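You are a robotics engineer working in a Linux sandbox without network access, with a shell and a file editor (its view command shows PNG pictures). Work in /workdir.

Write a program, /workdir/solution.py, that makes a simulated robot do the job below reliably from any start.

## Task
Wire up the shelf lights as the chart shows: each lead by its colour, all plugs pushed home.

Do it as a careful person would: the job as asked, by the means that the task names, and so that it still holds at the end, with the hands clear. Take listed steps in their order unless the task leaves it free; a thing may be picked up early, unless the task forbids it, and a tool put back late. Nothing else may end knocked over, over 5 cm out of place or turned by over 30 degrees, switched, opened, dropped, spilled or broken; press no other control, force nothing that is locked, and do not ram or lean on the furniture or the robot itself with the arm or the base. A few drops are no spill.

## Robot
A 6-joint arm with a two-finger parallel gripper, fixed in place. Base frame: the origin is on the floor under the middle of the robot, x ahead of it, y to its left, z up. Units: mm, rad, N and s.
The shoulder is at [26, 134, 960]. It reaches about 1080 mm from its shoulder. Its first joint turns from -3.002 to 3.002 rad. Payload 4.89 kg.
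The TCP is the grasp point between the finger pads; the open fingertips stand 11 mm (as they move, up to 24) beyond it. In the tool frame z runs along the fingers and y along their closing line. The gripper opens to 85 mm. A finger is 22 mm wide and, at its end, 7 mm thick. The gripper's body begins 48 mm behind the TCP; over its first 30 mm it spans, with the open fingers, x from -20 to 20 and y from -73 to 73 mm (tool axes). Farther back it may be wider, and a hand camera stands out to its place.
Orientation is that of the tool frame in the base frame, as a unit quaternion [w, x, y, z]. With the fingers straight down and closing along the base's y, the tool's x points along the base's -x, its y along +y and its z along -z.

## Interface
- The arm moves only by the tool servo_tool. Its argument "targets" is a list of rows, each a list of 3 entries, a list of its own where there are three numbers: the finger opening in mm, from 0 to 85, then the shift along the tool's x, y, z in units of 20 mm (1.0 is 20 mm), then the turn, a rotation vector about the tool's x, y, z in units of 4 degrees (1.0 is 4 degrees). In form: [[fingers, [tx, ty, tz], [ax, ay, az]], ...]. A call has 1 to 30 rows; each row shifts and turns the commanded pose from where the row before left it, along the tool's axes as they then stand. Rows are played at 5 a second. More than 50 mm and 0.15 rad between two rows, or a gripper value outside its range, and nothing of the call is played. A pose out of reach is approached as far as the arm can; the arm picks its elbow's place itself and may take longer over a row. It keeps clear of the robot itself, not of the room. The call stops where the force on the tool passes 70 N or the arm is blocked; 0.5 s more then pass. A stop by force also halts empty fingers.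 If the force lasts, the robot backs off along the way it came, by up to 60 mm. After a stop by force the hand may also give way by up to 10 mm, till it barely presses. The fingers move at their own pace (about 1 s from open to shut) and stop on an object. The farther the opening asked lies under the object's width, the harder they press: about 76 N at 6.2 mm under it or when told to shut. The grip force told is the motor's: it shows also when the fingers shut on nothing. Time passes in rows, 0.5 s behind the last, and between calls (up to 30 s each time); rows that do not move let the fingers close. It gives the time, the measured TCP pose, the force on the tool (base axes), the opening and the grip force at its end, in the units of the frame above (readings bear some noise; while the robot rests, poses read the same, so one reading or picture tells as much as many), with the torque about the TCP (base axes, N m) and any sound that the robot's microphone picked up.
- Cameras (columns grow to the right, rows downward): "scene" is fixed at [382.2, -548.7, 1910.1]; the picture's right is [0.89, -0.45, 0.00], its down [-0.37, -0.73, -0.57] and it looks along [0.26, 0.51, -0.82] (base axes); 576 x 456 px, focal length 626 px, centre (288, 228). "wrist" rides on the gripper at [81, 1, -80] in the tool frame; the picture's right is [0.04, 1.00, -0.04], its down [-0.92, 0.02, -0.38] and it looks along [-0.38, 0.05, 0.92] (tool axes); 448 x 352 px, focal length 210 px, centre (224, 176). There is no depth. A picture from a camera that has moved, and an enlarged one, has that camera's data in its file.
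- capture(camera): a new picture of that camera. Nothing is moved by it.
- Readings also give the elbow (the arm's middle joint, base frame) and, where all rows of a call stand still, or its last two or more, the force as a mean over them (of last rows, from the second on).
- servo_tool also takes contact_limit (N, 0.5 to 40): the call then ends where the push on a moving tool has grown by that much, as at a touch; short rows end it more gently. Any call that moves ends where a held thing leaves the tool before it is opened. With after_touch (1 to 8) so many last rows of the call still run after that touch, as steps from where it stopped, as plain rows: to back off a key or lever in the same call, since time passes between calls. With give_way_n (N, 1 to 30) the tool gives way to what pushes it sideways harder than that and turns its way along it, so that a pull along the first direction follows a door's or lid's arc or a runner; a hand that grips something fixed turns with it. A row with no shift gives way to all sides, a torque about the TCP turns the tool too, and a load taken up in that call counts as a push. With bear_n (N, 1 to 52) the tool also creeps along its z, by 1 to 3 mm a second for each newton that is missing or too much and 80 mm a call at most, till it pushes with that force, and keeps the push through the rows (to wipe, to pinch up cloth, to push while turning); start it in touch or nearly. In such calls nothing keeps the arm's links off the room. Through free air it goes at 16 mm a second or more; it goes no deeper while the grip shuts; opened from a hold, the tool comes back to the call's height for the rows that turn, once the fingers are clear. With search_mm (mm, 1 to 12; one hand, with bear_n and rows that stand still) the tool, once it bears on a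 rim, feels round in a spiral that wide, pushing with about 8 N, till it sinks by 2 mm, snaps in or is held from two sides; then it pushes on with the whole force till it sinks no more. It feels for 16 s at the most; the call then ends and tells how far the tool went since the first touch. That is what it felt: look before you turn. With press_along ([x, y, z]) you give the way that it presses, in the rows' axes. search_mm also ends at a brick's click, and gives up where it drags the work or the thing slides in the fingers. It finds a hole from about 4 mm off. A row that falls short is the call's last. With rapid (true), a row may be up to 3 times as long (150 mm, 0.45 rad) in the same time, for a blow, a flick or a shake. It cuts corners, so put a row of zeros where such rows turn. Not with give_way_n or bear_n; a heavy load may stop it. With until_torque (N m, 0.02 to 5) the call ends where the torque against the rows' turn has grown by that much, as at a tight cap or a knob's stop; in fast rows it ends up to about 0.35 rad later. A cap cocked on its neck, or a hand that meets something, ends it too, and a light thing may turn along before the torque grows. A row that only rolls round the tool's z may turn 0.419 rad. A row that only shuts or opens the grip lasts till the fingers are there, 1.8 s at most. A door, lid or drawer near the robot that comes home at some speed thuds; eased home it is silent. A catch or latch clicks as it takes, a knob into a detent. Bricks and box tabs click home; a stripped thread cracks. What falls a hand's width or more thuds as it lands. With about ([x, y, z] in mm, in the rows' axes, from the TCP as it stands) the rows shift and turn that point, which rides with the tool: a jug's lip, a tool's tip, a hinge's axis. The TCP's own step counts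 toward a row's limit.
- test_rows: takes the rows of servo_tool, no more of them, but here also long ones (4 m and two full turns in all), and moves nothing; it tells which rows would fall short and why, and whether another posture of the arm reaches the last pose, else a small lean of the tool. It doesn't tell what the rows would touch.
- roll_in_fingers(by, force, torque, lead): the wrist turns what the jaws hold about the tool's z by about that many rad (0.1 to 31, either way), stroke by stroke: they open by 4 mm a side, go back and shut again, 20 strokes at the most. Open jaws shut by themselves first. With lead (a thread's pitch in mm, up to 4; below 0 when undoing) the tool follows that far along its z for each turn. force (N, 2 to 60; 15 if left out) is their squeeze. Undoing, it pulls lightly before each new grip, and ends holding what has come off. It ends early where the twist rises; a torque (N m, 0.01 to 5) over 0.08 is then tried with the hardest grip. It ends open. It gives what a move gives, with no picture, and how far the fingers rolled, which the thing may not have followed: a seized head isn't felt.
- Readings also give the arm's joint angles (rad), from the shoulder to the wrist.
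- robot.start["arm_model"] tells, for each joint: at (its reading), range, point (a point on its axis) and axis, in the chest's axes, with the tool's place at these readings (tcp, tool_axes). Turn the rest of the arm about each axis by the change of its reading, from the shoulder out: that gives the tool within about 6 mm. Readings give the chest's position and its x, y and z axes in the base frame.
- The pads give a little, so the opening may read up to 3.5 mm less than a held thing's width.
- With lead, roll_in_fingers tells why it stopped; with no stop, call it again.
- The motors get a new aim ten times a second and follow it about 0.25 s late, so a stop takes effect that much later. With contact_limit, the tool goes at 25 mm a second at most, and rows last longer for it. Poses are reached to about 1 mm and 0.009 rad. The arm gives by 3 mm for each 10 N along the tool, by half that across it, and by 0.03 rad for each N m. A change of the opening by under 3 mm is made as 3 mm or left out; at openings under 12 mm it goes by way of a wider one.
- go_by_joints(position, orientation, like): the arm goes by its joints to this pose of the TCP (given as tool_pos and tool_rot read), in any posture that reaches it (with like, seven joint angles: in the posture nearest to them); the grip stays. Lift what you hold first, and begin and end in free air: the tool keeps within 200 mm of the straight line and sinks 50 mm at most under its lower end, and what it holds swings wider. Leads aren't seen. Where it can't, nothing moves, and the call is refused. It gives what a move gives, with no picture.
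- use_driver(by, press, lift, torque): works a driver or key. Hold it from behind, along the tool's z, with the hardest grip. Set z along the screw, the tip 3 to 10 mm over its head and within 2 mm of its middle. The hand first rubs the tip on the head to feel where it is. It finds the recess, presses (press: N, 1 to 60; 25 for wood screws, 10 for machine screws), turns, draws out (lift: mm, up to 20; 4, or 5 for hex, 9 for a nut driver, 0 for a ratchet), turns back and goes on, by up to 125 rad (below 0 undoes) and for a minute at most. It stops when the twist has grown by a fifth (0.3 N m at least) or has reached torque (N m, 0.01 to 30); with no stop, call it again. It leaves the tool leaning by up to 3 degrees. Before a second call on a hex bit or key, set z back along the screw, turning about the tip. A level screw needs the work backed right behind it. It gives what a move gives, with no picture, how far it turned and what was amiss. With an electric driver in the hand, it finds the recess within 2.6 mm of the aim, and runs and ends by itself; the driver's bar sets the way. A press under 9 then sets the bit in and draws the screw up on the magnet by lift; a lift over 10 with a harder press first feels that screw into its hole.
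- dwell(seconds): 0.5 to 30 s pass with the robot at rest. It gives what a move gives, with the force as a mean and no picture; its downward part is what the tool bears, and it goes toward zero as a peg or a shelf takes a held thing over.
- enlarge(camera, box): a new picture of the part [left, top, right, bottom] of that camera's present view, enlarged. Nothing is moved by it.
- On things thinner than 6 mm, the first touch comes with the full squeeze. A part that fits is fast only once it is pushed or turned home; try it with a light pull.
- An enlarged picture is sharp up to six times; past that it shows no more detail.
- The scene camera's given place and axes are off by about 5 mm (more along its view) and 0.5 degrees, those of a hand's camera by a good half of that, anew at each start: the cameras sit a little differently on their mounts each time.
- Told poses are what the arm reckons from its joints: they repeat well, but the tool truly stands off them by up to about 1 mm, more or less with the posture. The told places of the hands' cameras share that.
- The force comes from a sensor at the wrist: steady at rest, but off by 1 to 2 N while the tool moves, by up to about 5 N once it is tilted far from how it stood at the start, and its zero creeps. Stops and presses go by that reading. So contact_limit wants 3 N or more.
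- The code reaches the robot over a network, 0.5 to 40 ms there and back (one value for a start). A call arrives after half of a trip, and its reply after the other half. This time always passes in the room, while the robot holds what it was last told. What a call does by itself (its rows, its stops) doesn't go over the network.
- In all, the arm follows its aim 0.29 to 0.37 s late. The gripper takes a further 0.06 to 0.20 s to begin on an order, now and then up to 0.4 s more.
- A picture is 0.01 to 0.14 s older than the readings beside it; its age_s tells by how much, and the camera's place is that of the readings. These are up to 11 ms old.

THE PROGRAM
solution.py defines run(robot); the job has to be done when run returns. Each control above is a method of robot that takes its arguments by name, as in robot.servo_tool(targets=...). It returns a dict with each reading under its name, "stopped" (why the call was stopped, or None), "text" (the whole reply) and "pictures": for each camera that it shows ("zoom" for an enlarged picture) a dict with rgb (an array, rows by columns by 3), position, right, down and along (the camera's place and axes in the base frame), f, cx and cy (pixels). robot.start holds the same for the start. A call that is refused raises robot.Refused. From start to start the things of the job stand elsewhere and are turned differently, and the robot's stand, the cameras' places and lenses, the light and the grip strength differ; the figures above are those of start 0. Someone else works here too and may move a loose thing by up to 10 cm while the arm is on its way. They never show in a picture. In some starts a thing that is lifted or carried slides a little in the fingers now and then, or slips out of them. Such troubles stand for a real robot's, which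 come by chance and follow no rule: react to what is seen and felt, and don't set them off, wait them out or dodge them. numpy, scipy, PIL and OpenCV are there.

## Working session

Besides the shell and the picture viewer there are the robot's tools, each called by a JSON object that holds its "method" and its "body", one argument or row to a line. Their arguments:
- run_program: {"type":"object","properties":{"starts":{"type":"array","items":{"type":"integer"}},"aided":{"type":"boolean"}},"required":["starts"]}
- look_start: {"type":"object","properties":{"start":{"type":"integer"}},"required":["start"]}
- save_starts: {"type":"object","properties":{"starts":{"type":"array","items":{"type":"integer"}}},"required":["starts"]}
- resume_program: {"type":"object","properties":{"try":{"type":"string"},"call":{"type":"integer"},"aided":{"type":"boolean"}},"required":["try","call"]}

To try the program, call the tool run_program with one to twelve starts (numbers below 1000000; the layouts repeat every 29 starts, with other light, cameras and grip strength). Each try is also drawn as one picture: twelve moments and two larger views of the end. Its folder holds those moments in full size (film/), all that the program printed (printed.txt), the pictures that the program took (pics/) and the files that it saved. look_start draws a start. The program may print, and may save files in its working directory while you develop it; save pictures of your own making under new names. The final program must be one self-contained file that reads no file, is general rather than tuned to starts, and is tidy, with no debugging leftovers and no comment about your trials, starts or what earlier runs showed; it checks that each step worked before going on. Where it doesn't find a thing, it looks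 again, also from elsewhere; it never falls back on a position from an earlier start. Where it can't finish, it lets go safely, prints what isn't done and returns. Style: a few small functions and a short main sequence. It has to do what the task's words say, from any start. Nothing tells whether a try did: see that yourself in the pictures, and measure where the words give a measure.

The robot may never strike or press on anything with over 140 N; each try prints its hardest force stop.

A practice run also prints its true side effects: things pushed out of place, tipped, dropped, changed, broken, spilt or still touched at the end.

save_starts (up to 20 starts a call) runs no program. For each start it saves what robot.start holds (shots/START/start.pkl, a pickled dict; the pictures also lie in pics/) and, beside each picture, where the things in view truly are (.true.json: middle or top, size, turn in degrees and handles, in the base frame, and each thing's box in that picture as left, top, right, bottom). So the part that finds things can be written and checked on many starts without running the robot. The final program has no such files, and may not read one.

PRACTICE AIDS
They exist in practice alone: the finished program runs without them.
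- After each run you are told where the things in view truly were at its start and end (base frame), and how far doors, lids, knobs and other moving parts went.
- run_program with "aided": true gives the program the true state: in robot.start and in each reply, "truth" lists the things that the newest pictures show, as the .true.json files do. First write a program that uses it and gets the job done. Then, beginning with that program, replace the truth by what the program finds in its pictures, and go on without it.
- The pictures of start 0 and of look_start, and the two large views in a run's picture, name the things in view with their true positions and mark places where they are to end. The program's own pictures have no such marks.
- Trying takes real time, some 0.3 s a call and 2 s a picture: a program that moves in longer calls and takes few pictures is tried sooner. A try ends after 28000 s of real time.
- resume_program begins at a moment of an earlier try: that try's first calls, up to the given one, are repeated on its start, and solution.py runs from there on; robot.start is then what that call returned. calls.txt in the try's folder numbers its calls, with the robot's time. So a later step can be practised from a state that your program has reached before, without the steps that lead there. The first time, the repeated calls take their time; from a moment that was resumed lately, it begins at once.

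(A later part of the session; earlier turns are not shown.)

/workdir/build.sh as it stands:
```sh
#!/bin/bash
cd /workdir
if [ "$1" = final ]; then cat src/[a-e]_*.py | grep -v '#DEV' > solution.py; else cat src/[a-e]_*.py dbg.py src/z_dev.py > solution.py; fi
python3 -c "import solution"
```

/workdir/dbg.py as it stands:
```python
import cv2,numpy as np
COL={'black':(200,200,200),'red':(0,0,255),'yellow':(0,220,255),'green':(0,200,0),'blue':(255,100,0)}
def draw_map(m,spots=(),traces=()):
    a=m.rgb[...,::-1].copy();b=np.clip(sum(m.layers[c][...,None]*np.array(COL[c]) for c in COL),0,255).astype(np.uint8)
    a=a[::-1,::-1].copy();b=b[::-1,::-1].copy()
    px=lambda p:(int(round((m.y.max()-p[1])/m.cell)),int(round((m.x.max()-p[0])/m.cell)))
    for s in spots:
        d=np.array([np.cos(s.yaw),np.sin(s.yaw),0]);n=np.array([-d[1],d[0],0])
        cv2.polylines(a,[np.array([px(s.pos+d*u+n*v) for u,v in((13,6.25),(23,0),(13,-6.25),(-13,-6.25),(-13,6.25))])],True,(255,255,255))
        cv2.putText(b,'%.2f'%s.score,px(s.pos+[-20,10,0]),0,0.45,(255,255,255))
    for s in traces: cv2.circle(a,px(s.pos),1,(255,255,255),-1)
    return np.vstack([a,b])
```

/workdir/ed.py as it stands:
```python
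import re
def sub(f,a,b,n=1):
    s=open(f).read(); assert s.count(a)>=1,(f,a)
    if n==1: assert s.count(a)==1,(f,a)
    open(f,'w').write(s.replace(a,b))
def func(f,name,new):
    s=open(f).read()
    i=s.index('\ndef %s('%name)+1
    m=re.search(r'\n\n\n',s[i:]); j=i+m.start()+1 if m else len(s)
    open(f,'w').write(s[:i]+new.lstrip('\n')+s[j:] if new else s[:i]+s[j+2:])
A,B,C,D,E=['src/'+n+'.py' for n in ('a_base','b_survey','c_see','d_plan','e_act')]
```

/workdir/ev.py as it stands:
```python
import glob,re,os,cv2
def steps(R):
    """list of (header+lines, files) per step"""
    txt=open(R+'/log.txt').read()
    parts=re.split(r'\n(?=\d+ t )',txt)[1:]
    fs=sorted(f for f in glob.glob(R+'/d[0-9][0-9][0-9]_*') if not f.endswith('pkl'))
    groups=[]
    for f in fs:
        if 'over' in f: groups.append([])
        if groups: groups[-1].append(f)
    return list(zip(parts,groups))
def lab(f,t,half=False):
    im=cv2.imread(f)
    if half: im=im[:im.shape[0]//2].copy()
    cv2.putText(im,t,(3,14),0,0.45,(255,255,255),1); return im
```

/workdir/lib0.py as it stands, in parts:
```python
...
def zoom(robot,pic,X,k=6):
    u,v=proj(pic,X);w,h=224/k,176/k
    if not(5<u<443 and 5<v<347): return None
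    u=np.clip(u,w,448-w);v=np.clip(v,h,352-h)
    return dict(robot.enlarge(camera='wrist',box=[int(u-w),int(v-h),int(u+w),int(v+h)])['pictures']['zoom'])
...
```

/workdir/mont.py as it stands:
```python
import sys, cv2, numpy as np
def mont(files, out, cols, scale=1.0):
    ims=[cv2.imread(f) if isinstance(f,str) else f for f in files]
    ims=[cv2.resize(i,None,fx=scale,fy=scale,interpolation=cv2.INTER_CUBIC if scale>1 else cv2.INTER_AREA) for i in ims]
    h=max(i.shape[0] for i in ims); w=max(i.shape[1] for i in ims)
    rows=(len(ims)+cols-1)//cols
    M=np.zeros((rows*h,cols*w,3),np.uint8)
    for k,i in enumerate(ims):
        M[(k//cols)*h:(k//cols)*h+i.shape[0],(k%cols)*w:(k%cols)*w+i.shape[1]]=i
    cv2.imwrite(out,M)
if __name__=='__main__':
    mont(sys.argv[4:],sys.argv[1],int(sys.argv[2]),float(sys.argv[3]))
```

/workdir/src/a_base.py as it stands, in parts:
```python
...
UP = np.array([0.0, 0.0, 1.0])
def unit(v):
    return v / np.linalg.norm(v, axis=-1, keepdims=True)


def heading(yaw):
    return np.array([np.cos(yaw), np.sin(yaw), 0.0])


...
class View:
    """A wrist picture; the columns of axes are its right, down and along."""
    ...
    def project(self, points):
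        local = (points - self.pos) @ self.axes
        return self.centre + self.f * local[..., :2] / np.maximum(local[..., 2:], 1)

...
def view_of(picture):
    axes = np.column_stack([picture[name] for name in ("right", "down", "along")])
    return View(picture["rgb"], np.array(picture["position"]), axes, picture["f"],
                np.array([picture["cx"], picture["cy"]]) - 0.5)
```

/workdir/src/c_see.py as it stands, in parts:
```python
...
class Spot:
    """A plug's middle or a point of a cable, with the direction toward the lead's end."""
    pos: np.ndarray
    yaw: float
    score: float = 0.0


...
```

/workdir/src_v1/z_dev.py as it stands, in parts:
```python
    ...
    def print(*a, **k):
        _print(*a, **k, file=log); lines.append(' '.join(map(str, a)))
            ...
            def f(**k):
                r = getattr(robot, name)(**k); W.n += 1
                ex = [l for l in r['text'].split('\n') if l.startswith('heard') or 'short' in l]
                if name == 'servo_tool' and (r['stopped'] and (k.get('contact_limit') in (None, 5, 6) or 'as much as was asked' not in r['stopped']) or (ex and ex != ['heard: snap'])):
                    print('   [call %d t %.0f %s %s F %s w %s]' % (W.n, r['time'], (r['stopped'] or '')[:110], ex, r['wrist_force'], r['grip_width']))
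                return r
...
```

View /workdir/v/a.png

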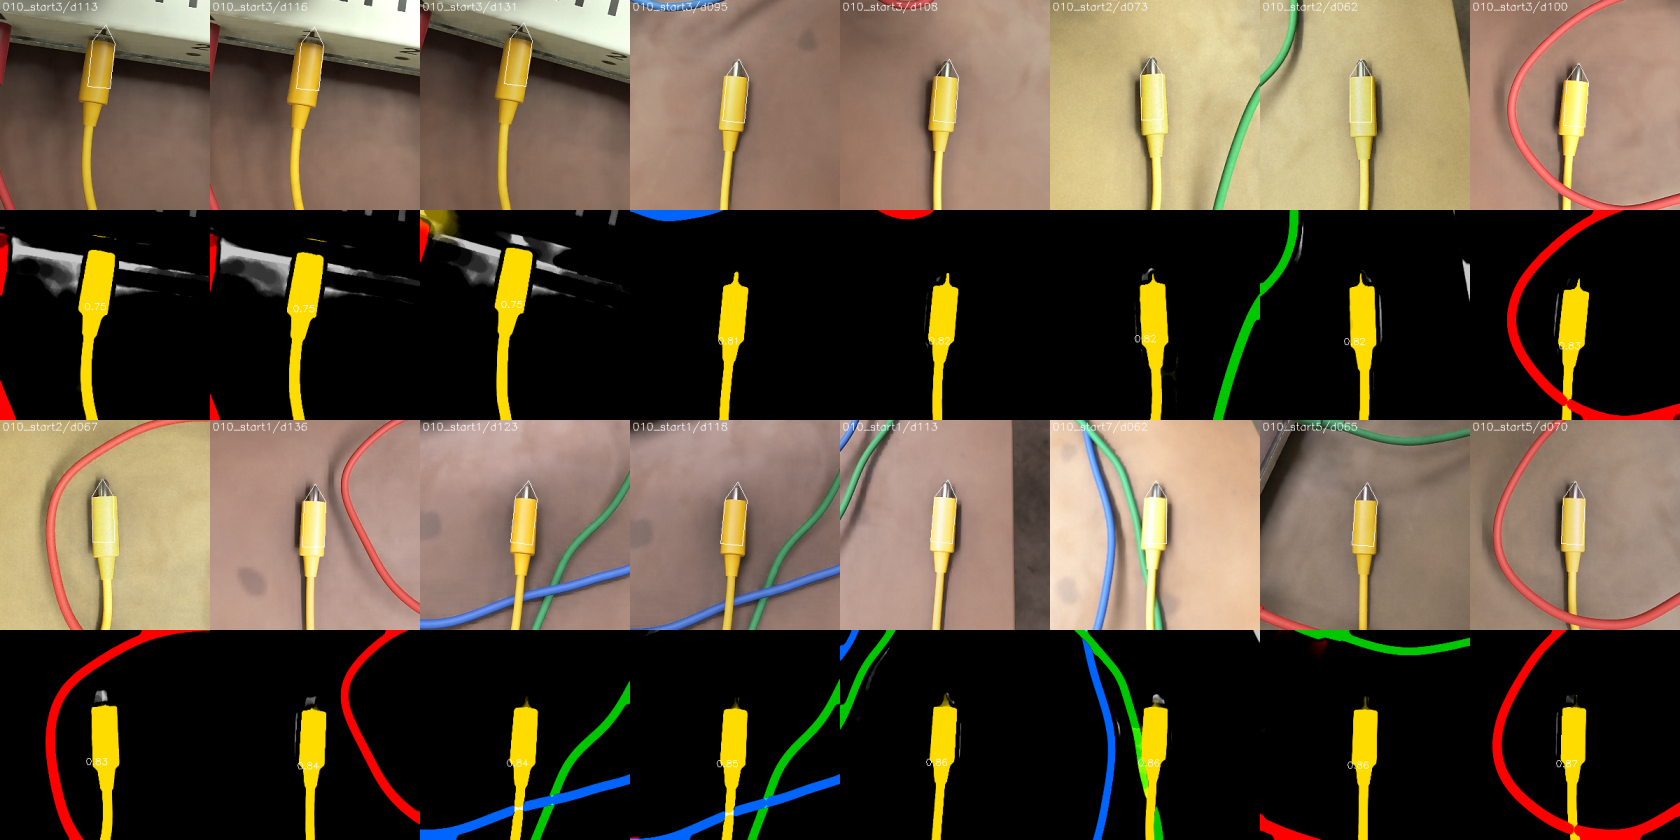

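{"method": "run_program", "body": {
  "starts": [1,3,6,8,9,10]
}}

```text
start 1: the program ran to its end; ended at 2200 s after 1315 calls; force stops 0; side effects: none; picture: runs/011_start1/film.png
truly, at the start (base frame, mm): black lead middle [672.0, -82.0, 737.0]; black plug middle [657.0, 58.0, 740.0], turned 178.0 degrees; black plug middle [692.0, -220.0, 740.0], turned 25.0 degrees; red lead middle [742.0, -8.0, 741.0]; red plug middle [796.0, 114.0, 741.0], turned -135.0 degrees; red plug middle [779.0, -94.0, 741.0], turned -8.0 degrees; yellow lead middle [691.0, 428.0, 737.0]; yellow plug middle [724.0, 594.0, 740.0], turned -31.0 degrees; yellow plug middle [735.0, 258.0, 740.0], turned 17.0 degrees; green lead middle [763.0, 69.0, 737.0]; green plug middle [785.0, 269.0, 740.0], turned 4.0 degrees; green plug middle [741.0, -131.0, 740.0], turned 0.0 degrees; blue lead middle [747.0, 346.0, 737.0]; blue plug middle [777.0, 550.0, 740.0], turned -29.0 degrees; blue plug middle [704.0, 156.0, 740.0], turned -50.0 degrees
truly, at the end (base frame, mm): black lead middle [737.0, 477.0, 747.0]; black plug middle [851.0, 533.0, 769.0], turned 83.0 degrees; black plug middle [659.0, 366.0, 741.0], turned -22.0 degrees; red lead middle [759.0, 360.0, 762.0]; red plug middle [839.0, 401.0, 769.0], turned 74.0 degrees; red plug middle [827.0, 311.0, 770.0], turned -3.0 degrees; yellow lead middle [687.0, 397.0, 737.0]; yellow plug middle [714.0, 574.0, 740.0], turned -8.0 degrees; yellow plug middle [702.0, 220.0, 740.0], turned -174.0 degrees; green lead middle [750.0, 71.0, 737.0]; green plug middle [784.0, 268.0, 740.0], turned -12.0 degrees; green plug middle [740.0, -130.0, 740.0], turned 50.0 degrees; blue lead middle [694.0, 11.0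, 743.0]; blue plug middle [774.0, 182.0, 740.0], turned -57.0 degrees; blue plug middle [791.0, -134.0, 769.0], turned 173.0 degrees; wiring chart middle [1059.0, 118.0, 865.0], turned -88.0 degrees
Not done: a plug has not snapped home on these leads: black, red, blue, green, yellow. failed steps 56 aside 0

start 3: the program ran to its end; ended at 2160 s after 1361 calls; force stops 0; side effects: none; picture: runs/011_start3/film.png
truly, at the start (base frame, mm): black lead middle [517.0, 50.0, 745.0]; black plug middle [494.0, 186.0, 748.0], turned -180.0 degrees; black plug middle [561.0, -74.0, 748.0], turned 1.0 degrees; red lead middle [603.0, 41.0, 745.0]; red plug middle [649.0, 166.0, 748.0], turned -32.0 degrees; red plug middle [651.0, -67.0, 748.0], turned -125.0 degrees; yellow lead middle [524.0, 498.0, 745.0]; yellow plug middle [531.0, 675.0, 748.0], turned 169.0 degrees; yellow plug middle [571.0, 330.0, 748.0], turned 119.0 degrees; green lead middle [600.0, 264.0, 745.0]; green plug middle [583.0, 447.0, 749.0], turned -128.0 degrees; green plug middle [540.0, 96.0, 748.0], turned -35.0 degrees; blue lead middle [451.0, 441.0, 744.0]; blue plug middle [480.0, 638.0, 748.0], turned 1.0 degrees; blue plug middle [538.0, 273.0, 748.0], turned -141.0 degrees
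truly, at the end (base frame, mm): black lead middle [540.0, 642.0, 763.0]; black plug middle [603.0, 710.0, 777.0], turned 45.0 degrees; black plug middle [615.0, 621.0, 777.0], turned 128.0 degrees; red lead middle [552.0, 520.0, 769.0]; red plug middle [620.0, 578.0, 777.0], turned -55.0 degrees; red plug middle [632.0, 487.0, 777.0], turned -85.0 degrees; yellow lead middle [535.0, 502.0, 745.0]; yellow plug middle [527.0, 682.0, 748.0], turned 5.0 degrees; yellow plug middle [562.0, 323.0, 748.0], turned 158.0 degrees; green lead middle [580.0, 263.0, 758.0]; green plug middle [643.0, 397.0, 777.0], turned -41.0 degrees; green plug middle [675.0, 144.0, 777.0], turned 126.0 degrees; blue lead middle [589.0, 187.0, 758.0]; blue plug middle [648.0, 355.0, 777.0], turned -68.0 degrees; blue plug middle [688.0, 44.0, 777.0], turned 132.0 degrees; wiring chart middle [906.0, 471.0, 867.0], turned -67.0 degrees
Not done: a plug has not snapped home on these leads: yellow. failed steps 52 aside 0

start 6: the program ran to its end; ended at 2080 s after 1277 calls; force stops 0; side effects: none; picture: runs/011_start6/film.png
truly, at the start (base frame, mm): black lead middle [701.0, -114.0, 738.0]; black plug middle [723.0, 4.0, 739.0], turned -173.0 degrees; black plug middle [594.0, -183.0, 740.0], turned -135.0 degrees; red lead middle [708.0, -84.0, 738.0]; red plug middle [753.0, 45.0, 739.0], turned -9.0 degrees; red plug middle [657.0, -206.0, 739.0], turned -173.0 degrees; yellow lead middle [810.0, 325.0, 736.0]; yellow plug middle [852.0, 497.0, 739.0], turned -15.0 degrees; yellow plug middle [764.0, 152.0, 739.0], turned 167.0 degrees; green lead middle [708.0, 219.0, 736.0]; green plug middle [694.0, 409.0, 739.0], turned 13.0 degrees; green plug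 middle [621.0, 70.0, 739.0], turned -51.0 degrees; blue lead middle [756.0, 419.0, 737.0]; blue plug middle [782.0, 607.0, 739.0], turned 32.0 degrees; blue plug middle [660.0, 236.0, 739.0], turned -174.0 degrees
truly, at the end (base frame, mm): black lead middle [819.0, 508.0, 754.0]; black plug middle [903.0, 536.0, 768.0], turned 73.0 degrees; black plug middle [880.0, 450.0, 767.0], turned 110.0 degrees; red lead middle [799.0, 403.0, 758.0]; red plug middle [845.0, 320.0, 768.0], turned 80.0 degrees; red plug middle [869.0, 408.0, 768.0], turned -94.0 degrees; yellow lead middle [738.0, 200.0, 742.0]; yellow plug middle [806.0, 355.0, 739.0], turned -37.0 degrees; yellow plug middle [782.0, 81.0, 768.0], turned -145.0 degrees; green lead middle [709.0, 130.0, 750.0]; green plug middle [822.0, 231.0, 768.0], turned -92.0 degrees; green plug middle [757.0, -16.0, 768.0], turned 116.0 degrees; blue lead middle [693.0, 63.0, 749.0]; blue plug middle [812.0, 190.0, 768.0], turned -101.0 degrees; blue plug middle [731.0, -113.0, 768.0], turned -113.0 degrees
Not done: a plug has not snapped home on these leads: yellow. failed steps 51 aside 0

start 8: the program ran to its end; ended at 2146 s after 1243 calls; force stops 0; side effects: none; picture: runs/011_start8/film.png
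truly, at the start (base frame, mm): black lead middle [528.0, 35.0, 750.0]; black plug middle [512.0, 167.0, 754.0], turned 176.0 degrees; black plug middle [588.0, -74.0, 753.0], turned 12.0 degrees; red lead middle [645.0, 207.0, 752.0]; red plug middle [558.0, 309.0, 754.0], turned 36.0 degrees; red plug middle [657.0, 79.0, 753.0], turned -19.0 degrees; yellow lead middle [536.0, 582.0, 750.0]; yellow plug middle [554.0, 761.0, 753.0], turned 160.0 degrees; yellow plug middle [542.0, 403.0, 753.0], turned 4.0 degrees; green lead middle [615.0, 275.0, 750.0]; green plug middle [623.0, 463.0, 753.0], turned -18.0 degrees; green plug middle [576.0, 108.0, 753.0], turned 125.0 degrees; blue lead middle [467.0, 543.0, 750.0]; blue plug middle [444.0, 763.0, 753.0], turned 11.0 degrees; blue plug middle [494.0, 323.0, 753.0], turned 179.0 degrees
truly, at the end (base frame, mm): black lead middle [509.0, 625.0, 760.0]; black plug middle [580.0, 714.0, 783.0], turned 94.0 degrees; black plug middle [521.0, 503.0, 753.0], turned -7.0 degrees; red lead middle [551.0, 511.0, 809.0]; red plug middle [602.0, 582.0, 783.0], turned -132.0 degrees; red plug middle [617.0, 495.0, 784.0], turned -62.0 degrees; yellow lead middle [559.0, 334.0, 767.0]; yellow plug middle [626.0, 446.0, 783.0], turned -81.0 degrees; yellow plug middle [660.0, 250.0, 783.0], turned 167.0 degrees; green lead middle [572.0, 266.0, 765.0]; green plug middle [633.0, 403.0, 783.0], turned 103.0 degrees; green plug middle [677.0, 152.0, 783.0], turned -83.0 degrees; blue lead middle [586.0, 193.0, 763.0]; blue plug middle [641.0, 360.0, 783.0], turned -73.0 degrees; blue plug middle [694.0, 53.0, 783.0], turned -120.0 degrees
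Not done: a plug has not snapped home on these leads: black. failed steps 51 aside 0

start 9: the program ran to its end; ended at 2028 s after 1198 calls; force stops 0; side effects: none; picture: runs/011_start9/film.png
truly, at the start (base frame, mm): black lead middle [687.0, 258.0, 735.0]; black plug middle [669.0, 396.0, 738.0], turned -177.0 degrees; black plug middle [722.0, 130.0, 738.0], turned 19.0 degrees; red lead middle [639.0, 210.0, 735.0]; red plug middle [636.0, 350.0, 738.0], turned -168.0 degrees; red plug middle [640.0, 71.0, 738.0], turned 16.0 degrees; yellow lead middle [596.0, 679.0, 734.0]; yellow plug middle [588.0, 859.0, 738.0], turned 48.0 degrees; yellow plug middle [627.0, 501.0, 738.0], turned 162.0 degrees; green lead middle [673.0, 454.0, 734.0]; green plug middle [642.0, 652.0, 738.0], turned 13.0 degrees; green plug middle [714.0, 257.0, 738.0], turned -176.0 degrees; blue lead middle [530.0, 601.0, 734.0]; blue plug middle [504.0, 815.0, 738.0], turned 26.0 degrees; blue plug middle [536.0, 387.0, 738.0], turned -150.0 degrees
truly, at the end (base frame, mm): black lead middle [581.0, 747.0, 758.0]; black plug middle [646.0, 808.0, 767.0], turned 96.0 degrees; black plug middle [657.0, 720.0, 767.0], turned -85.0 degrees; red lead middle [593.0, 622.0, 756.0]; red plug middle [662.0, 676.0, 766.0], turned 34.0 degrees; red plug middle [674.0, 586.0, 767.0], turned -81.0 degrees; yellow lead middle [609.0, 428.0, 752.0]; yellow plug middle [680.0, 538.0, 767.0], turned -85.0 degrees; yellow plug middle [706.0, 341.0, 767.0], turned -100.0 degrees; green lead middle [674.0, 454.0, 734.0]; green plug middle [644.0, 653.0, 738.0], turned 16.0 degrees; green plug middle [714.0, 257.0, 738.0], turned 170.0 degrees; blue lead middle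 [629.0, 291.0, 748.0]; blue plug middle [691.0, 454.0, 767.0], turned -84.0 degrees; blue plug middle [731.0, 143.0, 767.0], turned -101.0 degrees
Not done: a plug has not snapped home on these leads: green. failed steps 52 aside 0

start 10: the program ran to its end; ended at 2096 s after 1283 calls; force stops 0; side effects: none; picture: runs/011_start10/film.png
truly, at the start (base frame, mm): black lead middle [524.0, 32.0, 747.0]; black plug middle [513.0, 172.0, 750.0], turned 9.0 degrees; black plug middle [533.0, -109.0, 750.0], turned 9.0 degrees; red lead middle [563.0, 17.0, 747.0]; red plug middle [593.0, 142.0, 750.0], turned -34.0 degrees; red plug middle [631.0, -76.0, 750.0], turned -120.0 degrees; yellow lead middle [501.0, 501.0, 748.0]; yellow plug middle [494.0, 664.0, 751.0], turned -157.0 degrees; yellow plug middle [551.0, 338.0, 750.0], turned 1.0 degrees; green lead middle [534.0, 258.0, 747.0]; green plug middle [512.0, 456.0, 751.0], turned 45.0 degrees; green plug middle [489.0, 82.0, 750.0], turned -87.0 degrees; blue lead middle [482.0, 505.0, 747.0]; blue plug middle [463.0, 725.0, 750.0], turned 10.0 degrees; blue plug middle [506.0, 286.0, 750.0], turned 137.0 degrees; wiring chart middle [923.0, 345.0, 871.0], turned -62.0 degrees
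truly, at the end (base frame, mm): black lead middle [518.0, 576.0, 758.0]; black plug middle [591.0, 669.0, 779.0], turned -28.0 degrees; black plug middle [514.0, 439.0, 750.0], turned -173.0 degrees; red lead middle [542.0, 471.0, 769.0]; red plug middle [607.0, 537.0, 779.0], turned 79.0 degrees; red plug middle [618.0, 447.0, 779.0], turned -85.0 degrees; yellow lead middle [521.0, 269.0, 755.0]; yellow plug middle [527.0, 420.0, 750.0], turned -29.0 degrees; yellow plug middle [648.0, 202.0, 779.0], turned -159.0 degrees; green lead middle [562.0, 221.0, 761.0]; green plug middle [629.0, 357.0, 779.0], turned -50.0 degrees; green plug middle [660.0, 103.0, 779.0], turned 134.0 degrees; blue lead middle [572.0, 149.0, 760.0]; blue plug middle [634.0, 314.0, 779.0], turned -52.0 degrees; blue plug middle [672.0, 4.0, 779.0], turned 128.0 degrees
Not done: a plug has not snapped home on these leads: black, yellow. failed steps 52 aside 0
```

```bash
cd /workdir && python3 - <<'EOF'
from ed import *
sub(C,'score: float = 0.0','score: float = 1.0')
EOF
./build.sh; grep -hE 'push|press|ease|search|again|seat|table' runs/011_start1/log.txt | cut -c1-90 | head -90; for s in 3 6 8 9 10; do echo == $s;  grep -hE 'search|again|table|call' runs/011_start$s/log.txt | cut -c1-150 | head -8; done
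```

```text
table 0.7 edge -210.0
   push snap 0 off [-6.7 -0.2  0.7] [-4.7 -0.9  2.8] 12.5
      press 0 off [-6.5 -0.   0.7] [-14.   -3.4   2.3] 12.5
      press 0 off [-6.   0.   0.8] [-20.6  -5.3   3.4] 12.5
      press 0 off [-4.5 -0.2  0.8] [-25.8  -3.8   4. ] 12.5
      press 0 off [-4.  -0.2  0.9] [-29.4  -3.7   3.7] 12.5
      press 0 off [-3.  -0.2  1.1] [-39.5  -5.2   4.5] 12.5
      press 1 off [ 1.3 -0.1  0.6] [-34.   -3.4   1.5] 12.5
      ease [ 1.2 -0.2  0.5] [-20.5   1.6   0.3] 12.5
      ease [ 1.1 -0.3  0.3] [-8.1  6.6 -2.4] 12.5
      ease [ 1.  -0.3  0.2] [-4.1  5.4 -2. ] 12.5
   seat 0 [-2.  -0.5  0. ] -0.01 0.9
   push snap 0 off [-4.5 -0.1  1. ] [ 0.7 -0.7  1.1] 12.5
      press 0 off [-4.3 -0.2  1.2] [-7.9 -4.4  2.2] 12.5
      press 0 off [-4.2 -0.3  1.3] [-15.   -3.2   3. ] 12.5
      press 0 off [-4.  -0.5  1.8] [-23.   -3.5   4. ] 12.5
      press 0 off [-3.1 -0.4  1.8] [-29.8  -5.3   4.2] 12.5
      press 0 off [-2.1 -0.5  2.1] [-34.8  -3.9   3.3] 12.5
      press 1 off [ 1.5 -0.7  1.5] [-31.8  -2.4   1.9] 12.5
      ease [ 1.3 -0.9  1.3] [-19.8   1.1  -0.6] 12.5
      ease [ 1.2 -0.9  1. ] [-8.4  1.7 -1.9] 12.5
      ease [ 1.1 -0.9  1. ] [-6.   1.  -2.1] 12.5
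   seat 2 [-2.5  0.8  0. ] 0.07 0.91
   push snap 0 off [-5.  -0.3  1. ] [-1.7 -0.4  1.4] 12.5
      press 0 off [-5.1 -0.2  0.9] [-11.7  -3.    3.5] 12.5
      press 0 off [-4.8 -0.2  1.2] [-21.   -3.7   3.1] 12.5
      press 0 off [-4.2 -0.1  1.3] [-28.1  -3.6   4.2] 12.5
      press 0 off [-3.9 -0.1  1.5] [-35.9  -4.9   3.8] 12.5
      press 0 off [-3.3 -0.3  1.6] [-42.1  -3.4   4.7] 12.5
      press 0 off [-3.1 -0.3  1.9] [-48.7  -4.    4.2] 12.5
      press 0 off [-0.7  0.1  1.5] [-53.8  -3.9   3.1] 12.5
      press 0 off [ 0.6 -0.2  1.5] [-53.4  -2.8   2.2] 12.5
      press 0 off [ 2.7 -0.3  1.6] [-53.5  -0.7   2.7] 12.5
      press 0 off [ 4.3 -0.1  1.4] [-54.6  -1.8   2.1] 12.5
      ease [ 4.3 -0.2  1.3] [-42.5   0.2  -0.4] 12.5
      ease [ 4.2 -0.3  1.1] [-31.6   3.   -2. ] 12.5
      ease [ 4.  -0.4  0.9] [-20.6   2.5  -4. ] 12.5
      ease [ 3.9 -0.6  0.5] [-6.8  5.1 -4. ] 12.5
   seat 3 [-7.3  2.1  0. ] 0.05 0.9
   again 3 12.5
   push snap 0 off [-4.5 -0.2  0.7] [-1.4 -0.7  2.2] 12.5
      press 0 off [-4.5 -0.2  0.7] [-11.   -2.8   3.1] 12.5
      press 0 off [-4.4 -0.2  0.8] [-21.2  -3.9   4.7] 12.5
      press 0 off [-4.2 -0.3  1. ] [-28.6  -1.8   4.3] 12.5
      press 0 off [-4.1 -0.3  1.1] [-37.1  -2.1   5.5] 12.5
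      press 0 off [-4.1 -0.2  1.6] [-44.3  -3.3   4.4] 12.5
      press 0 off [-3.7 -0.2  1.6] [-51.5  -3.    6.3] 12.5
      press 0 off [-1.3 -0.4  0.8] [-52.7  -3.1   3.8] 12.5
      press 0 off [ 0.8 -0.4  0.1] [-53.1  -1.3   1.5] 12.5
      press 0 off [ 2.3 -0.4  0.2] [-53.   -0.6   1.4] 12.5
      press 0 off [ 3.8 -0.2  0.1] [-57.1  -2.2   1. ] 12.5
      ease [ 3.7 -0.3  0. ] [-42.5   1.3  -2.4] 12.5
      ease [ 3.6 -0.3 -0.1] [-34.    1.5  -2.4] 12.5
      ease [ 3.4 -0.4 -0.2] [-19.2   3.8  -5.1] 12.5
      ease [ 3.3 -0.4 -0.3] [-8.2  3.1 -8. ] 12.5
      ease [ 3.3 -0.4 -0.6] [-5.9  2.6 -6.5] 12.5
   push snap 0 off [-4.7  0.   0.6] [-1.8  0.5  2.4] 12.5
      press 0 off [-4.8 -0.1  0.6] [-11.6  -1.5   3.4] 12.5
      press 0 off [-4.6 -0.2  0.8] [-21.2  -0.1   5.7] 12.5
      press 0 off [-4.1 -0.3  0.9] [-27.2   0.1   4.9] 12.5
      press 0 off [-3.2 -0.3  1.2] [-34.8  -0.3   6.8] 12.5
      press 0 off [-2.8 -0.4  1.3] [-40.8  -0.2   6.3] 12.5
      press 1 off [ 1.2 -0.2  0.9] [-39.   -1.    2.6] 12.5
      ease [ 1.1 -0.2  0.8] [-26.1  -0.1   1.1] 12.5
      ease [ 1.  -0.3  0.6] [-12.   -0.5  -3.8] 12.5
      ease [ 0.9 -0.3  0.5] [-5.4 -0.4 -3.8] 12.5
   seat 9 [-1.  0.  0.] 0.0 0.94
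   push snap 0 off [-5.3 -0.1  0.8] [-3.1 -0.4  0.7] 13.5
      press 0 off [-4.8  0.   0.8] [-12.7  -1.7   1.9] 13.5
      press 0 off [-4.8 -0.2  0.8] [-19.6  -0.6   2.9] 13.5
      press 0 off [-4.4 -0.   1.1] [-29.1  -2.2   3.1] 13.5
      press 0 off [-3.9  0.   1.4] [-35.8  -2.8   3.8] 13.5
      press 0 off [-2.9 -0.1  1.6] [-43.7  -2.6   3. ] 13.5
      press 0 off [-2.6 -0.1  1.8] [-50.4  -1.5   4. ] 13.5
      press 0 off [-1.1 -0.1  2.4] [-54.7  -1.4   4.5] 13.5
      press 0 off [ 1.1 -0.1  3.3] [-53.3  -0.3   4.1] 13.3
      press 0 off [1.9 0.1 3.7] [-56.3  -1.4   4.8] 12.7
      ease [1.8 0.  3.6] [-46.1   0.5   3. ] 12.7
      ease [ 1.6 -0.1  3.3] [-32.7   1.9  -1. ] 12.7
      ease [ 1.4 -0.1  3. ] [-23.8   1.9  -2.5] 12.7
      ease [ 1.1 -0.1  2.7] [-11.2   1.3  -3.9] 12.7
      ease [ 0.9 -0.2  2.5] [-4.7  2.1 -3.2] 12.7
   seat 6 [-3.5  4.   0. ] -0.21 0.0
   again 6 0.0
== 3
table 0.3 edge -210.0
== 6
table 0.4 edge -210.0
   [call 399 t 651  ['out of reach, approached as far as the arm can: row 6 (row 6: joint 3 at its end (1 is at the shoulder); short by 9.0 mm and 0.1
   [call 473 t 772 stopped in row 10: the force on the tool changed by as much as was asked; the commanded pose now lies on the r [] F [0.1, -1.8, 0.7
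== 8
table -0.0 edge -209.0
== 9
table 0.1 edge -210.0
   touch 7.3 off [-0.5  0.   7.3]    [call 1148 t 1945 stopped in row 2: the held thing left the tool; the commanded pose is now the measured one [] F
== 10
table -0.4 edge -210.0
```

```bash
cd /workdir && grep -n 'contact_limit.*24' runs/011_start1/calls.txt | cut -c1-160 | head; sed -n 100,102p runs/011_start1/calls.txt | cut -c1-200; for s in 3 6 8 9 10; do echo == $s;  grep -hE -B1 'press 1|snap 1' runs/011_start$s/log.txt | grep -E 'press 0|snap 1' | cut -c1-80 ; done;  python3 - <<'E'
from ev import *
import mont,pickle
st=steps('runs/011_start1')
fs=[]
for t,g in st:
    if 'push' in t: fs+=[lab(f,f[-15:],f.endswith('jpg')) for f in g if 'before' in f or 'seat' in f]
fs=[cv2.resize(f,(448,448))[:352] if f.shape[1]<300 else f for f in fs]
mont.mont(fs[0::2]+fs[1::2],'v/a.png',5,0.8)
E
```

```text
100 132.0 s servo_tool
101 133.5 s servo_tool
102 135.4 s servo_tool
== 3
      press 0 off [-2.9 -0.1  1.2] [-40.1  -6.2   5.2] 12.5
      press 0 off [-3.2 -0.   1.3] [-40.5  -3.3   5.7] 12.5
      press 0 off [-3.5  0.1  2.1] [-33.6  -3.8   6.5] 12.5
      press 0 off [-3.3  0.1  0.9] [-35.4  -0.1   6.5] 12.5
      press 0 off [-3.  -0.5  1.1] [-34.1  -2.5   6.4] 12.5
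      press 0 off [-3.  -0.2  1.3] [-34.9  -1.    6.8] 12.5
      press 0 off [-3.8 -0.1  1.1] [-34.5  -2.2   5.8] 12.5
      press 0 off [-4.1 -0.2  1.1] [-32.8  -5.4   5.8] 12.5
== 6
      press 0 off [-2.2 -0.   0.7] [-20.1  -3.4   1.9] 12.4
   push snap 1 off [0.9 0.4 0.5] [-1.1 -1.4  3.1] 12.4
   push snap 1 off [ 0.9  0.6 -0.3] [-0.1 -1.3 -0.3] 12.8
   push snap 1 off [0.7 0.  0.3] [-1.9 -0.6  2.6] 12.4
   push snap 1 off [ 0.   0.3 -1.2] [ 0.2 -0.9  0.6] 12.4
   push snap 1 off [1.3 0.2 0.2] [-3.8 -2.   3.4] 12.4
   push snap 1 off [0.6 0.3 0.1] [-1.2 -0.7  0.6] 12.4
   push snap 1 off [1.1 0.1 0.4] [-1.6 -0.3 -0.3] 12.4
   push snap 1 off [ 1.1  0.1 -0. ] [-1.1  0.2  0.5] 12.4
== 8
   push snap 1 off [-0.2  0.   0.2] [-1.6 -0.4 -0.1] 12.8
   push snap 1 off [0.3 0.1 0.7] [-3.5 -1.7  1.4] 12.8
   push snap 1 off [ 0.3 -0.   0.3] [-1.7 -0.6  2.2] 12.8
   push snap 1 off [ 0.1 -0.   0.7] [-3.1 -2.3  1.1] 12.8
   push snap 1 off [ 0.5 -0.   0.4] [-2.2 -0.7  1.1] 12.8
   push snap 1 off [0.7 0.1 0.5] [-4.  -2.5  1. ] 12.8
   push snap 1 off [ 1.  -0.4  0.4] [-4.3  0.5 -1.4] 12.8
   push snap 1 off [0.5 0.2 0.3] [-3.6 -1.8  3. ] 12.8
   push snap 1 off [-2.  -0.2  0.3] [-2.4 -1.1  1.6] 12.8
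== 9
   push snap 1 off [ 0.6 -0.1 -0.1] [-1.7 -0.3  0.7] 12.5
   push snap 1 off [-0.3  0.1  0.1] [ 6.1  1.  -0.5] 12.5
      press 0 off [-3.1 -0.   0.6] [-28.7   0.4   6.4] 12.5
   push snap 1 off [ 0.4  0.3 -0. ] [-1.5  0.6  0.3] 12.5
   push snap 1 off [0.9 0.2 0.4] [-1.6  0.7  0.3] 12.5
   push snap 1 off [0.6 0.2 0.1] [-4.5  1.   1.3] 12.5
   push snap 1 off [1.2 0.2 0.3] [-2.   0.4 -0.1] 12.7
   push snap 1 off [0.4 0.1 0.3] [-2.6 -0.3  0. ] 12.5
== 10
   push snap 1 off [ 3.1 -0.3 -0.4] [-0.5  0.3  1.2] 12.5
   push snap 1 off [ 4.  -0.2 -0.3] [-21.4  -3.8   3.1] 12.5
   push snap 1 off [ 3.1 -0.2 -0.8] [-1.8 -2.4  1.7] 12.5
   push snap 1 off [ 2.8 -0.2 -1. ] [-0.4  0.5  0.1] 12.5
   push snap 1 off [ 3.8 -0.3 -0.9] [0.5 0.3 0. ] 12.5
   push snap 1 off [ 2.7 -0.4 -0.6] [-0.6  0.3  0.1] 12.5
   push snap 1 off [ 3.8 -0.3 -0.9] [-1.5 -1.7  1.3] 12.5
   push snap 1 off [ 2.8 -0.2 -0.8] [-0.2 -0.1  0.1] 12.5
```

View /workdir/v/a.png

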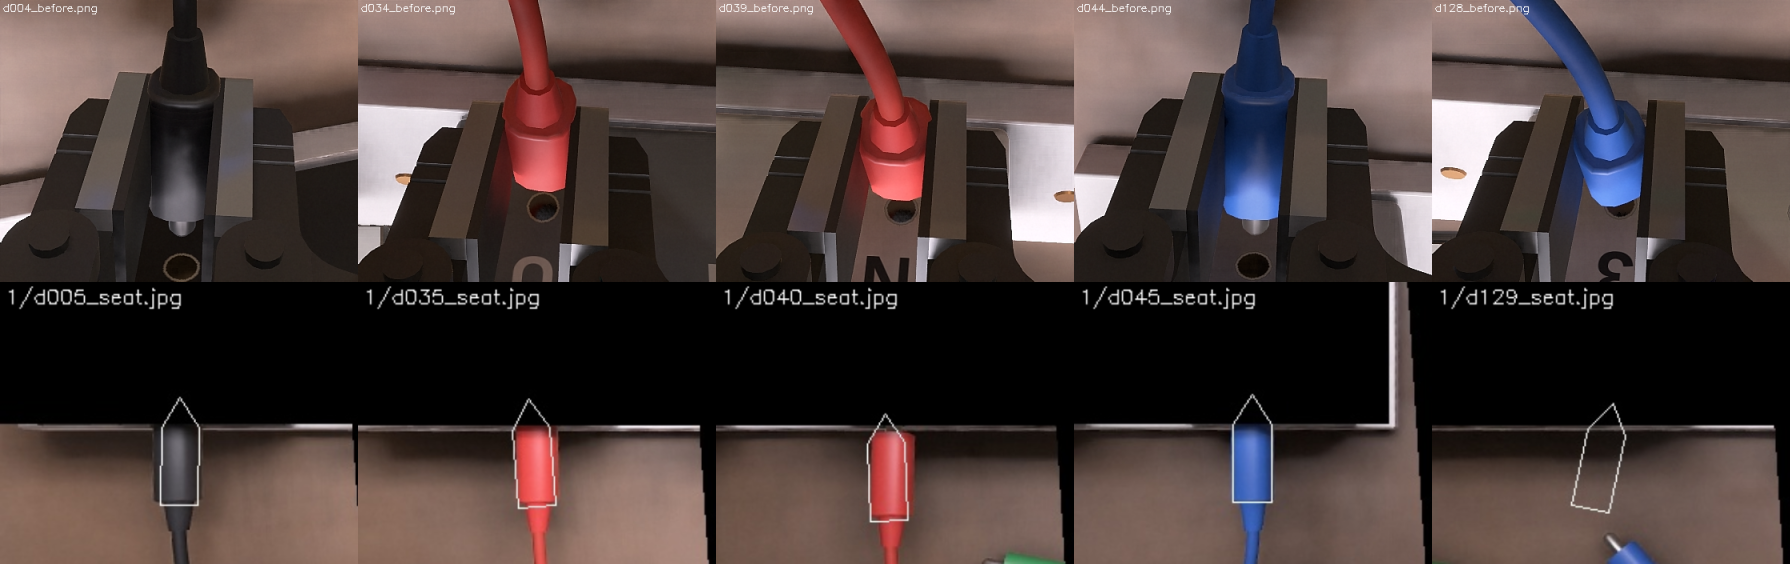

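```bash
cd /workdir && cat >> ev.py <<'E'
def callof(R,f):
    import numpy as np
    im=cv2.imread(glob.glob(R+'/'+f+'*.png')[0])
    for p in glob.glob(R+'/pics/*zoom.png'):
        q=cv2.imread(p)
        if q.shape==im.shape and np.abs(q.astype(int)-im).mean()<0.5: return p
E
python3 -c "
from ev import *
print(callof('runs/011_start1','d039'),callof('runs/011_start1','d128'))
import pickle
for n in ('d039','d128'):
  d=pickle.load(open(glob.glob('runs/011_start1/%s*.pkl'%n)[0],'rb'));print(d['pos'],d['angles'],d['held'],d['pos']+d['axes']@d['held'])
"; grep -hE 'BA|seat' runs/011_start10/log.txt; cat lib0.py | head -30
```

```text
runs/011_start1/pics/363_zoom.png runs/011_start1/pics/984_zoom.png
[-42.9203274  446.3383372   54.02352304] [0.00130628 0.47484852 0.00125987] [-0.72181107  0.         23.30637755] [-31.62265657 446.37879378  33.6257476 ]
[-43.78566965 312.49850314  55.32352304] [-0.00257567  0.47954486 -0.00583418] [-0.702862   0.        24.1619557] [-32.01471073 312.34501221  34.21155759]
BA [-3.3  1.5  2.6  0.2 -1.6 -1.6] [3 3 4 6 4 4 4 2 3 3] 0 0.05445127397786759 [2.1 6.2 1.2]
   seat 0 [-1.5  0.   0. ] 0.0 0.96
   seat 2 [-1.9  0.9  0. ] 0.06 0.91
   seat 3 [-2.  0.  0.] 0.0 0.92
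   seat 9 [-1.4  0.   0. ] 0.0 0.98
   seat 6 [-1.  0.  0.] 0.03 0.92
   seat 8 [-1.4  0.   0. ] 0.0 0.97
   seat 5 [-1.4  0.5  0. ] 0.05 0.92
   seat 7 [-2.5  1.2  0. ] 0.06 0.91
import numpy as np, time, pickle, cv2
from scipy.spatial.transform import Rotation as Rot
np.set_printoptions(precision=2,suppress=True,linewidth=200)
def rot_of(r):
    q=r['tool_rot']; return Rot.from_quat([*q[1:],q[0]]).as_matrix()
def frame(yaw,pitch=0.0):
    # -x of the tool along yaw; pitch>0 tips the fingers forward
    return Rot.from_euler('z',yaw).as_matrix()@Rot.from_euler('y',-pitch).as_matrix()@np.diag([-1.,1,-1])
class Arm:
    def __init__(s,robot):
        s.robot=robot; s.r=robot.start; s.grip=85.; s.n=0
    @property
    def p(s): return np.array(s.r['tool_pos'])
    @property
    def R(s): return rot_of(s.r)
    def move(s,p,R=None,grip=None,step=45,**kw):
        if grip is not None: s.grip=grip
        p0,R0=s.p,s.R
        R=R0 if R is None else R
        rv=Rot.from_matrix(R0.T@R).as_rotvec()
        n=int(max(1,np.ceil(np.linalg.norm(p-p0)/step),np.ceil(np.linalg.norm(rv)/0.14)))
        rows=[]
        for i in range(n):
            Ri=R0@Rot.from_rotvec(rv*i/n).as_matrix()
            rows.append([s.grip,list(Ri.T@(p-p0)/n/20),list(np.degrees(rv)/n/4)])
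        for i in range(0,n,30):
            s.r=s.robot.servo_tool(targets=rows[i:i+30],**kw)
        print('move',np.array(p),s.p,np.degrees(Rot.from_matrix(s.R.T@R).as_rotvec()),s.r['stopped'],s.r['wrist_force'],s.r['time'])
        return s.r
    def save(s,name,r):
```

```bash
cd /workdir && cat >> ev.py <<'E'
def inhand(f,t=''):
    import pickle,numpy as np,solution as S
    d=pickle.load(open(f[:-3]+'pkl','rb')); v=S.View(**d['view']); im=v.rgb[...,::-1].copy()
    c=d['pos']+d['axes']@d['held']; a=S.heading(d['angles'][0]); l=d['axes'][:,1]; u=np.cross(a,l)
    for x,r in ((13,6.25),(-13,6.25),(22.5,2.5),(-23,3)):
        P=v.project(np.array([c+a*x+r*(l*np.cos(k)+u*np.sin(k)) for k in np.linspace(0,6.28,24)]))
        cv2.polylines(im,[P.round().astype(int)],True,(255,255,255))
    P=v.project(np.array([d['pos']+d['axes']@[x,y,24] for x,y in ((11,13),(11,-13),(-11,-13),(-11,13))]))
    cv2.polylines(im,[P.round().astype(int)],True,(0,255,255))
    cv2.putText(im,f[5:-4]+t,(3,18),0,0.6,(255,255,255),1)
    return im
E
python3 - <<'E'
from ev import *
import mont
fs=[sorted(glob.glob('runs/011_start%d/*before.png'%s))[k] for s,k in ((10,2),(10,3),(8,2),(3,3))]
mont.mont([inhand(f) for f in fs],'v/a.png',4,1)
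E
cat > src/x_exp.py <<'E'
import pickle
def run(robot):
    np.set_printoptions(precision=2, suppress=True, linewidth=200, legacy='1.25')
    r=robot.start
    R=Rotation.from_quat(np.roll(r['tool_rot'],-1)).as_matrix()
    left=R[:,1]*[1,1,0]; left=unit(left); fw=np.cross(left,UP); B=np.column_stack([fw,left,UP])
    p0=np.array(r['tool_pos'])+19*fw
    def mv(d,step=1.2,rest=2,turn=(0,0,0),g=0,**k):
        n=int(np.linalg.norm(d)/step)+1
        rows=[[g,list(R.T@B@d/n/20),list(np.array(turn)/n/4)]]*n+[[g,[0,0,0],[0,0,0]]]*rest
        r=robot.servo_tool(targets=rows,**k)
        print(np.array(d),'pos',(r['tool_pos']-p0)@B,'F',r['wrist_force']@B,'M',r['moment']@B,r['grip_width'],'snap' in r['text'],bool(r['stopped']))
        return r
    def look(name):
        v=view_of(robot.capture(camera='scene')['pictures']['scene']); px=v.project(p0+R@[0,0,23])
        r=robot.enlarge(camera='scene',box=[int(px[0]-24),int(px[1]-19),int(px[0]+24),int(px[1]+19)])
        cv2.imwrite(name+'.png',r['pictures']['zoom']['rgb'][...,::-1])
        r=robot.enlarge(camera='wrist',box=[150,150,290,260]); cv2.imwrite(name+'w.png',r['pictures']['zoom']['rgb'][...,::-1])
        print([t for t in r['truth'] if 'red plug' in str(t)])
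    look('a')
    mv([31,0,0],contact_limit=6,rest=0); look('b')
    mv([20,0,0],contact_limit=24,rest=0)
    mv([15,0,0],step=3); look('c')
    for d in ([0,0,-2],[0,0,-2],[0,0,4],[0,0,2],[0,0,-2],[0,2,0],[0,-4,0]):
        r=mv(d)
        if 'snap' in r['text']: break
    look('d')
E
cat src/a_base.py src/x_exp.py > solution.py
```

```text
(no output)
```

View /workdir/v/a.png

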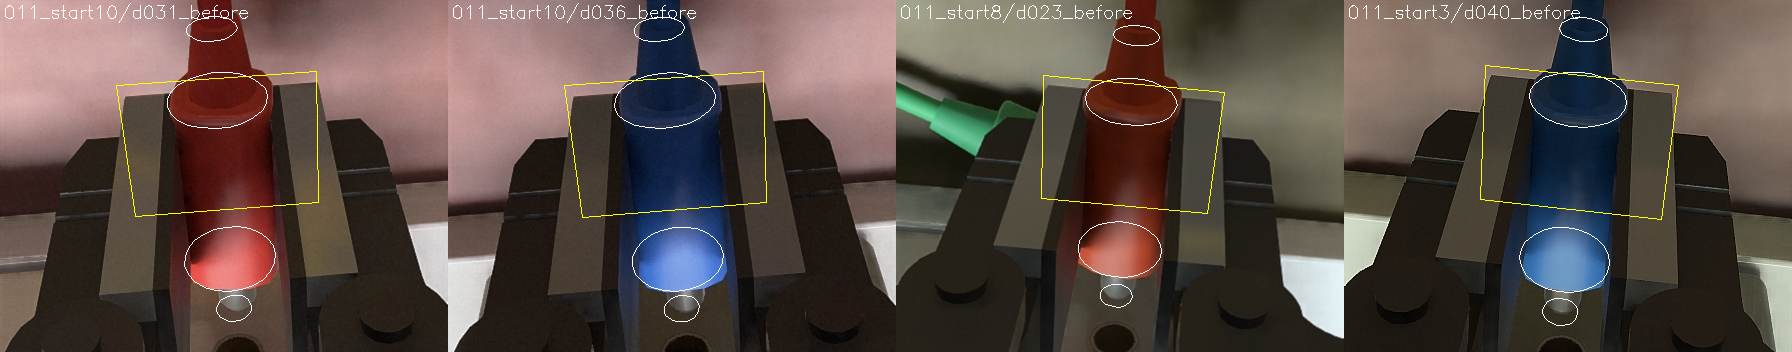

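{"method": "resume_program", "body": {
  "try": "011_start1",
  "call": 363,
  "aided": true
}}

```text
start 1: the program ran to its end; ended at 616 s after 22 calls; force stops 0; side effects: none; picture: runs/012_start1/film.png
truly, at the start (base frame, mm): black lead middle [672.0, -82.0, 737.0]; black plug middle [657.0, 58.0, 740.0], turned 178.0 degrees; black plug middle [692.0, -220.0, 740.0], turned 25.0 degrees; red lead middle [742.0, -8.0, 741.0]; red plug middle [796.0, 114.0, 741.0], turned -135.0 degrees; red plug middle [779.0, -94.0, 741.0], turned -8.0 degrees; yellow lead middle [691.0, 428.0, 737.0]; yellow plug middle [724.0, 594.0, 740.0], turned -31.0 degrees; yellow plug middle [735.0, 258.0, 740.0], turned 17.0 degrees; green lead middle [763.0, 69.0, 737.0]; green plug middle [785.0, 269.0, 740.0], turned 4.0 degrees; green plug middle [741.0, -131.0, 740.0], turned 0.0 degrees; blue lead middle [747.0, 346.0, 737.0]; blue plug middle [777.0, 550.0, 740.0], turned -29.0 degrees; blue plug middle [704.0, 156.0, 740.0], turned -50.0 degrees
truly, at the end (base frame, mm): black lead middle [737.0, 476.0, 748.0]; black plug middle [851.0, 533.0, 769.0], turned 84.0 degrees; black plug middle [680.0, 358.0, 740.0], turned -18.0 degrees; red lead middle [759.0, 360.0, 762.0]; red plug middle [839.0, 401.0, 769.0], turned 74.0 degrees; red plug middle [827.0, 311.0, 770.0], turned -3.0 degrees; yellow lead middle [692.0, 429.0, 737.0]; yellow plug middle [724.0, 599.0, 740.0], turned -17.0 degrees; yellow plug middle [733.0, 258.0, 740.0], turned 23.0 degrees; green lead middle [754.0, 70.0, 737.0]; green plug middle [783.0, 269.0, 740.0], turned -12.0 degrees; green plug middle [740.0, -130.0, 740.0], turned 172.0 degrees; blue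 lead middle [748.0, 349.0, 737.0]; blue plug middle [776.0, 555.0, 740.0], turned -27.0 degrees; blue plug middle [696.0, 161.0, 740.0], turned -53.0 degrees
[{'name': 'red plug', 'centre': [839.0, 401.0, 769.0], 'size': [13.0, 13.0, 46.0], 'yaw': 74.0, 'tilt': 90, 'foot_top_z': [762.0, 776.0]}, {'name': 'red plug', 'centre': [827.0, 311.0, 770.0], 'size': [13.0, 13.0, 46.0], 'yaw': -3.0, 'tilt': 87, 'foot_top_z': [763.0, 778.0]}]
[31  0  0] pos [13.22  0.3  -0.1 ] F [ 0.01 -0.1  -0.2 ] M [ 0.   -0.01  0.01] 0.0 False False
[{'name': 'red plug', 'centre': [839.0, 401.0, 769.0], 'size': [13.0, 13.0, 46.0], 'yaw': 74.0, 'tilt': 90, 'foot_top_z': [762.0, 776.0]}, {'name': 'red plug', 'centre': [827.0, 311.0, 770.0], 'size': [13.0, 13.0, 46.0], 'yaw': -3.0, 'tilt': 87, 'foot_top_z': [763.0, 778.0]}]
[20  0  0] pos [33.54  0.06 -0.4 ] F [-0.1  -0.01  0.4 ] M [-0.01 -0.    0.  ] 0.0 False False
[15  0  0] pos [48.28  0.37 -0.6 ] F [0.  0.  0.3] M [-0.01  0.01  0.  ] 0.0 False False
[{'name': 'red plug', 'centre': [839.0, 401.0, 769.0], 'size': [13.0, 13.0, 46.0], 'yaw': 74.0, 'tilt': 90, 'foot_top_z': [762.0, 776.0]}, {'name': 'red plug', 'centre': [827.0, 311.0, 770.0], 'size': [13.0, 13.0, 46.0], 'yaw': -3.0, 'tilt': 87, 'foot_top_z': [763.0, 778.0]}]
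[ 0  0 -2] pos [48.27  0.47 -2.4 ] F [0.28 0.23 0.2 ] M [-0.05  0.06 -0.01] 0.0 False False
[ 0  0 -2] pos [48.09  0.26 -4.7 ] F [0.46 0.45 0.5 ] M [-0.07  0.08 -0.02] 0.0 False False
[0 0 4] pos [48.61  0.01 -0.9 ] F [0.29 0.13 0.  ] M [-0.02  0.04  0.  ] 0.0 False False
[0 0 2] pos [48.91  0.03  1.6 ] F [ 0.03 -0.3   0.4 ] M [0.03 0.   0.01] 0.0 False False
[ 0  0 -2] pos [48.7   0.11 -0.7 ] F [-0.07 -0.31  0.5 ] M [ 0.05 -0.01  0.02] 0.0 False False
[0 2 0] pos [48.99  2.35 -1.1 ] F [0.7  0.07 0.  ] M [-0.02  0.08 -0.01] 0.0 False False
[ 0 -4  0] pos [48.51 -2.01 -0.5 ] F [0.06 0.41 0.5 ] M [-0.06  0.02 -0.02] 0.0 False False
[{'name': 'red plug', 'centre': [839.0, 401.0, 769.0], 'size': [13.0, 13.0, 46.0], 'yaw': 74.0, 'tilt': 90, 'foot_top_z': [762.0, 776.0]}, {'name': 'red plug', 'centre': [827.0, 311.0, 770.0], 'size': [13.0, 13.0, 46.0], 'yaw': -3.0, 'tilt': 87, 'foot_top_z': [763.0, 778.0]}]
```

```bash
cd /workdir && cat >> ev.py <<'E'
def callno(R,f):
    p=callof(R,f); ps=sorted(glob.glob(R+'/pics/*zoom.png'),key=lambda f:int(f.split('/')[-1].split('_')[0]))
    return [l for l in open(R+'/calls.txt') if 'enlarge' in l][ps.index(p)].strip()
E
python3 -c "
from ev import *
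print(callno('runs/011_start1','d039'),callno('runs/011_start1','d128'),callno('runs/011_start10','d036'))"; sed -i "s/print(\[t for t in r\['truth'\] if 'red plug' in str(t)\])/print([((t['centre']-p0)@B,t['tilt']) for t in r['truth'] if 'plug' in t['name'] and np.linalg.norm(t['centre']-p0)<45])/" src/x_exp.py; cat src/a_base.py src/x_exp.py > solution.py
```

```text
320 512.2 s enlarge 920 1557.3 s enlarge 284 468.0 s enlarge
```

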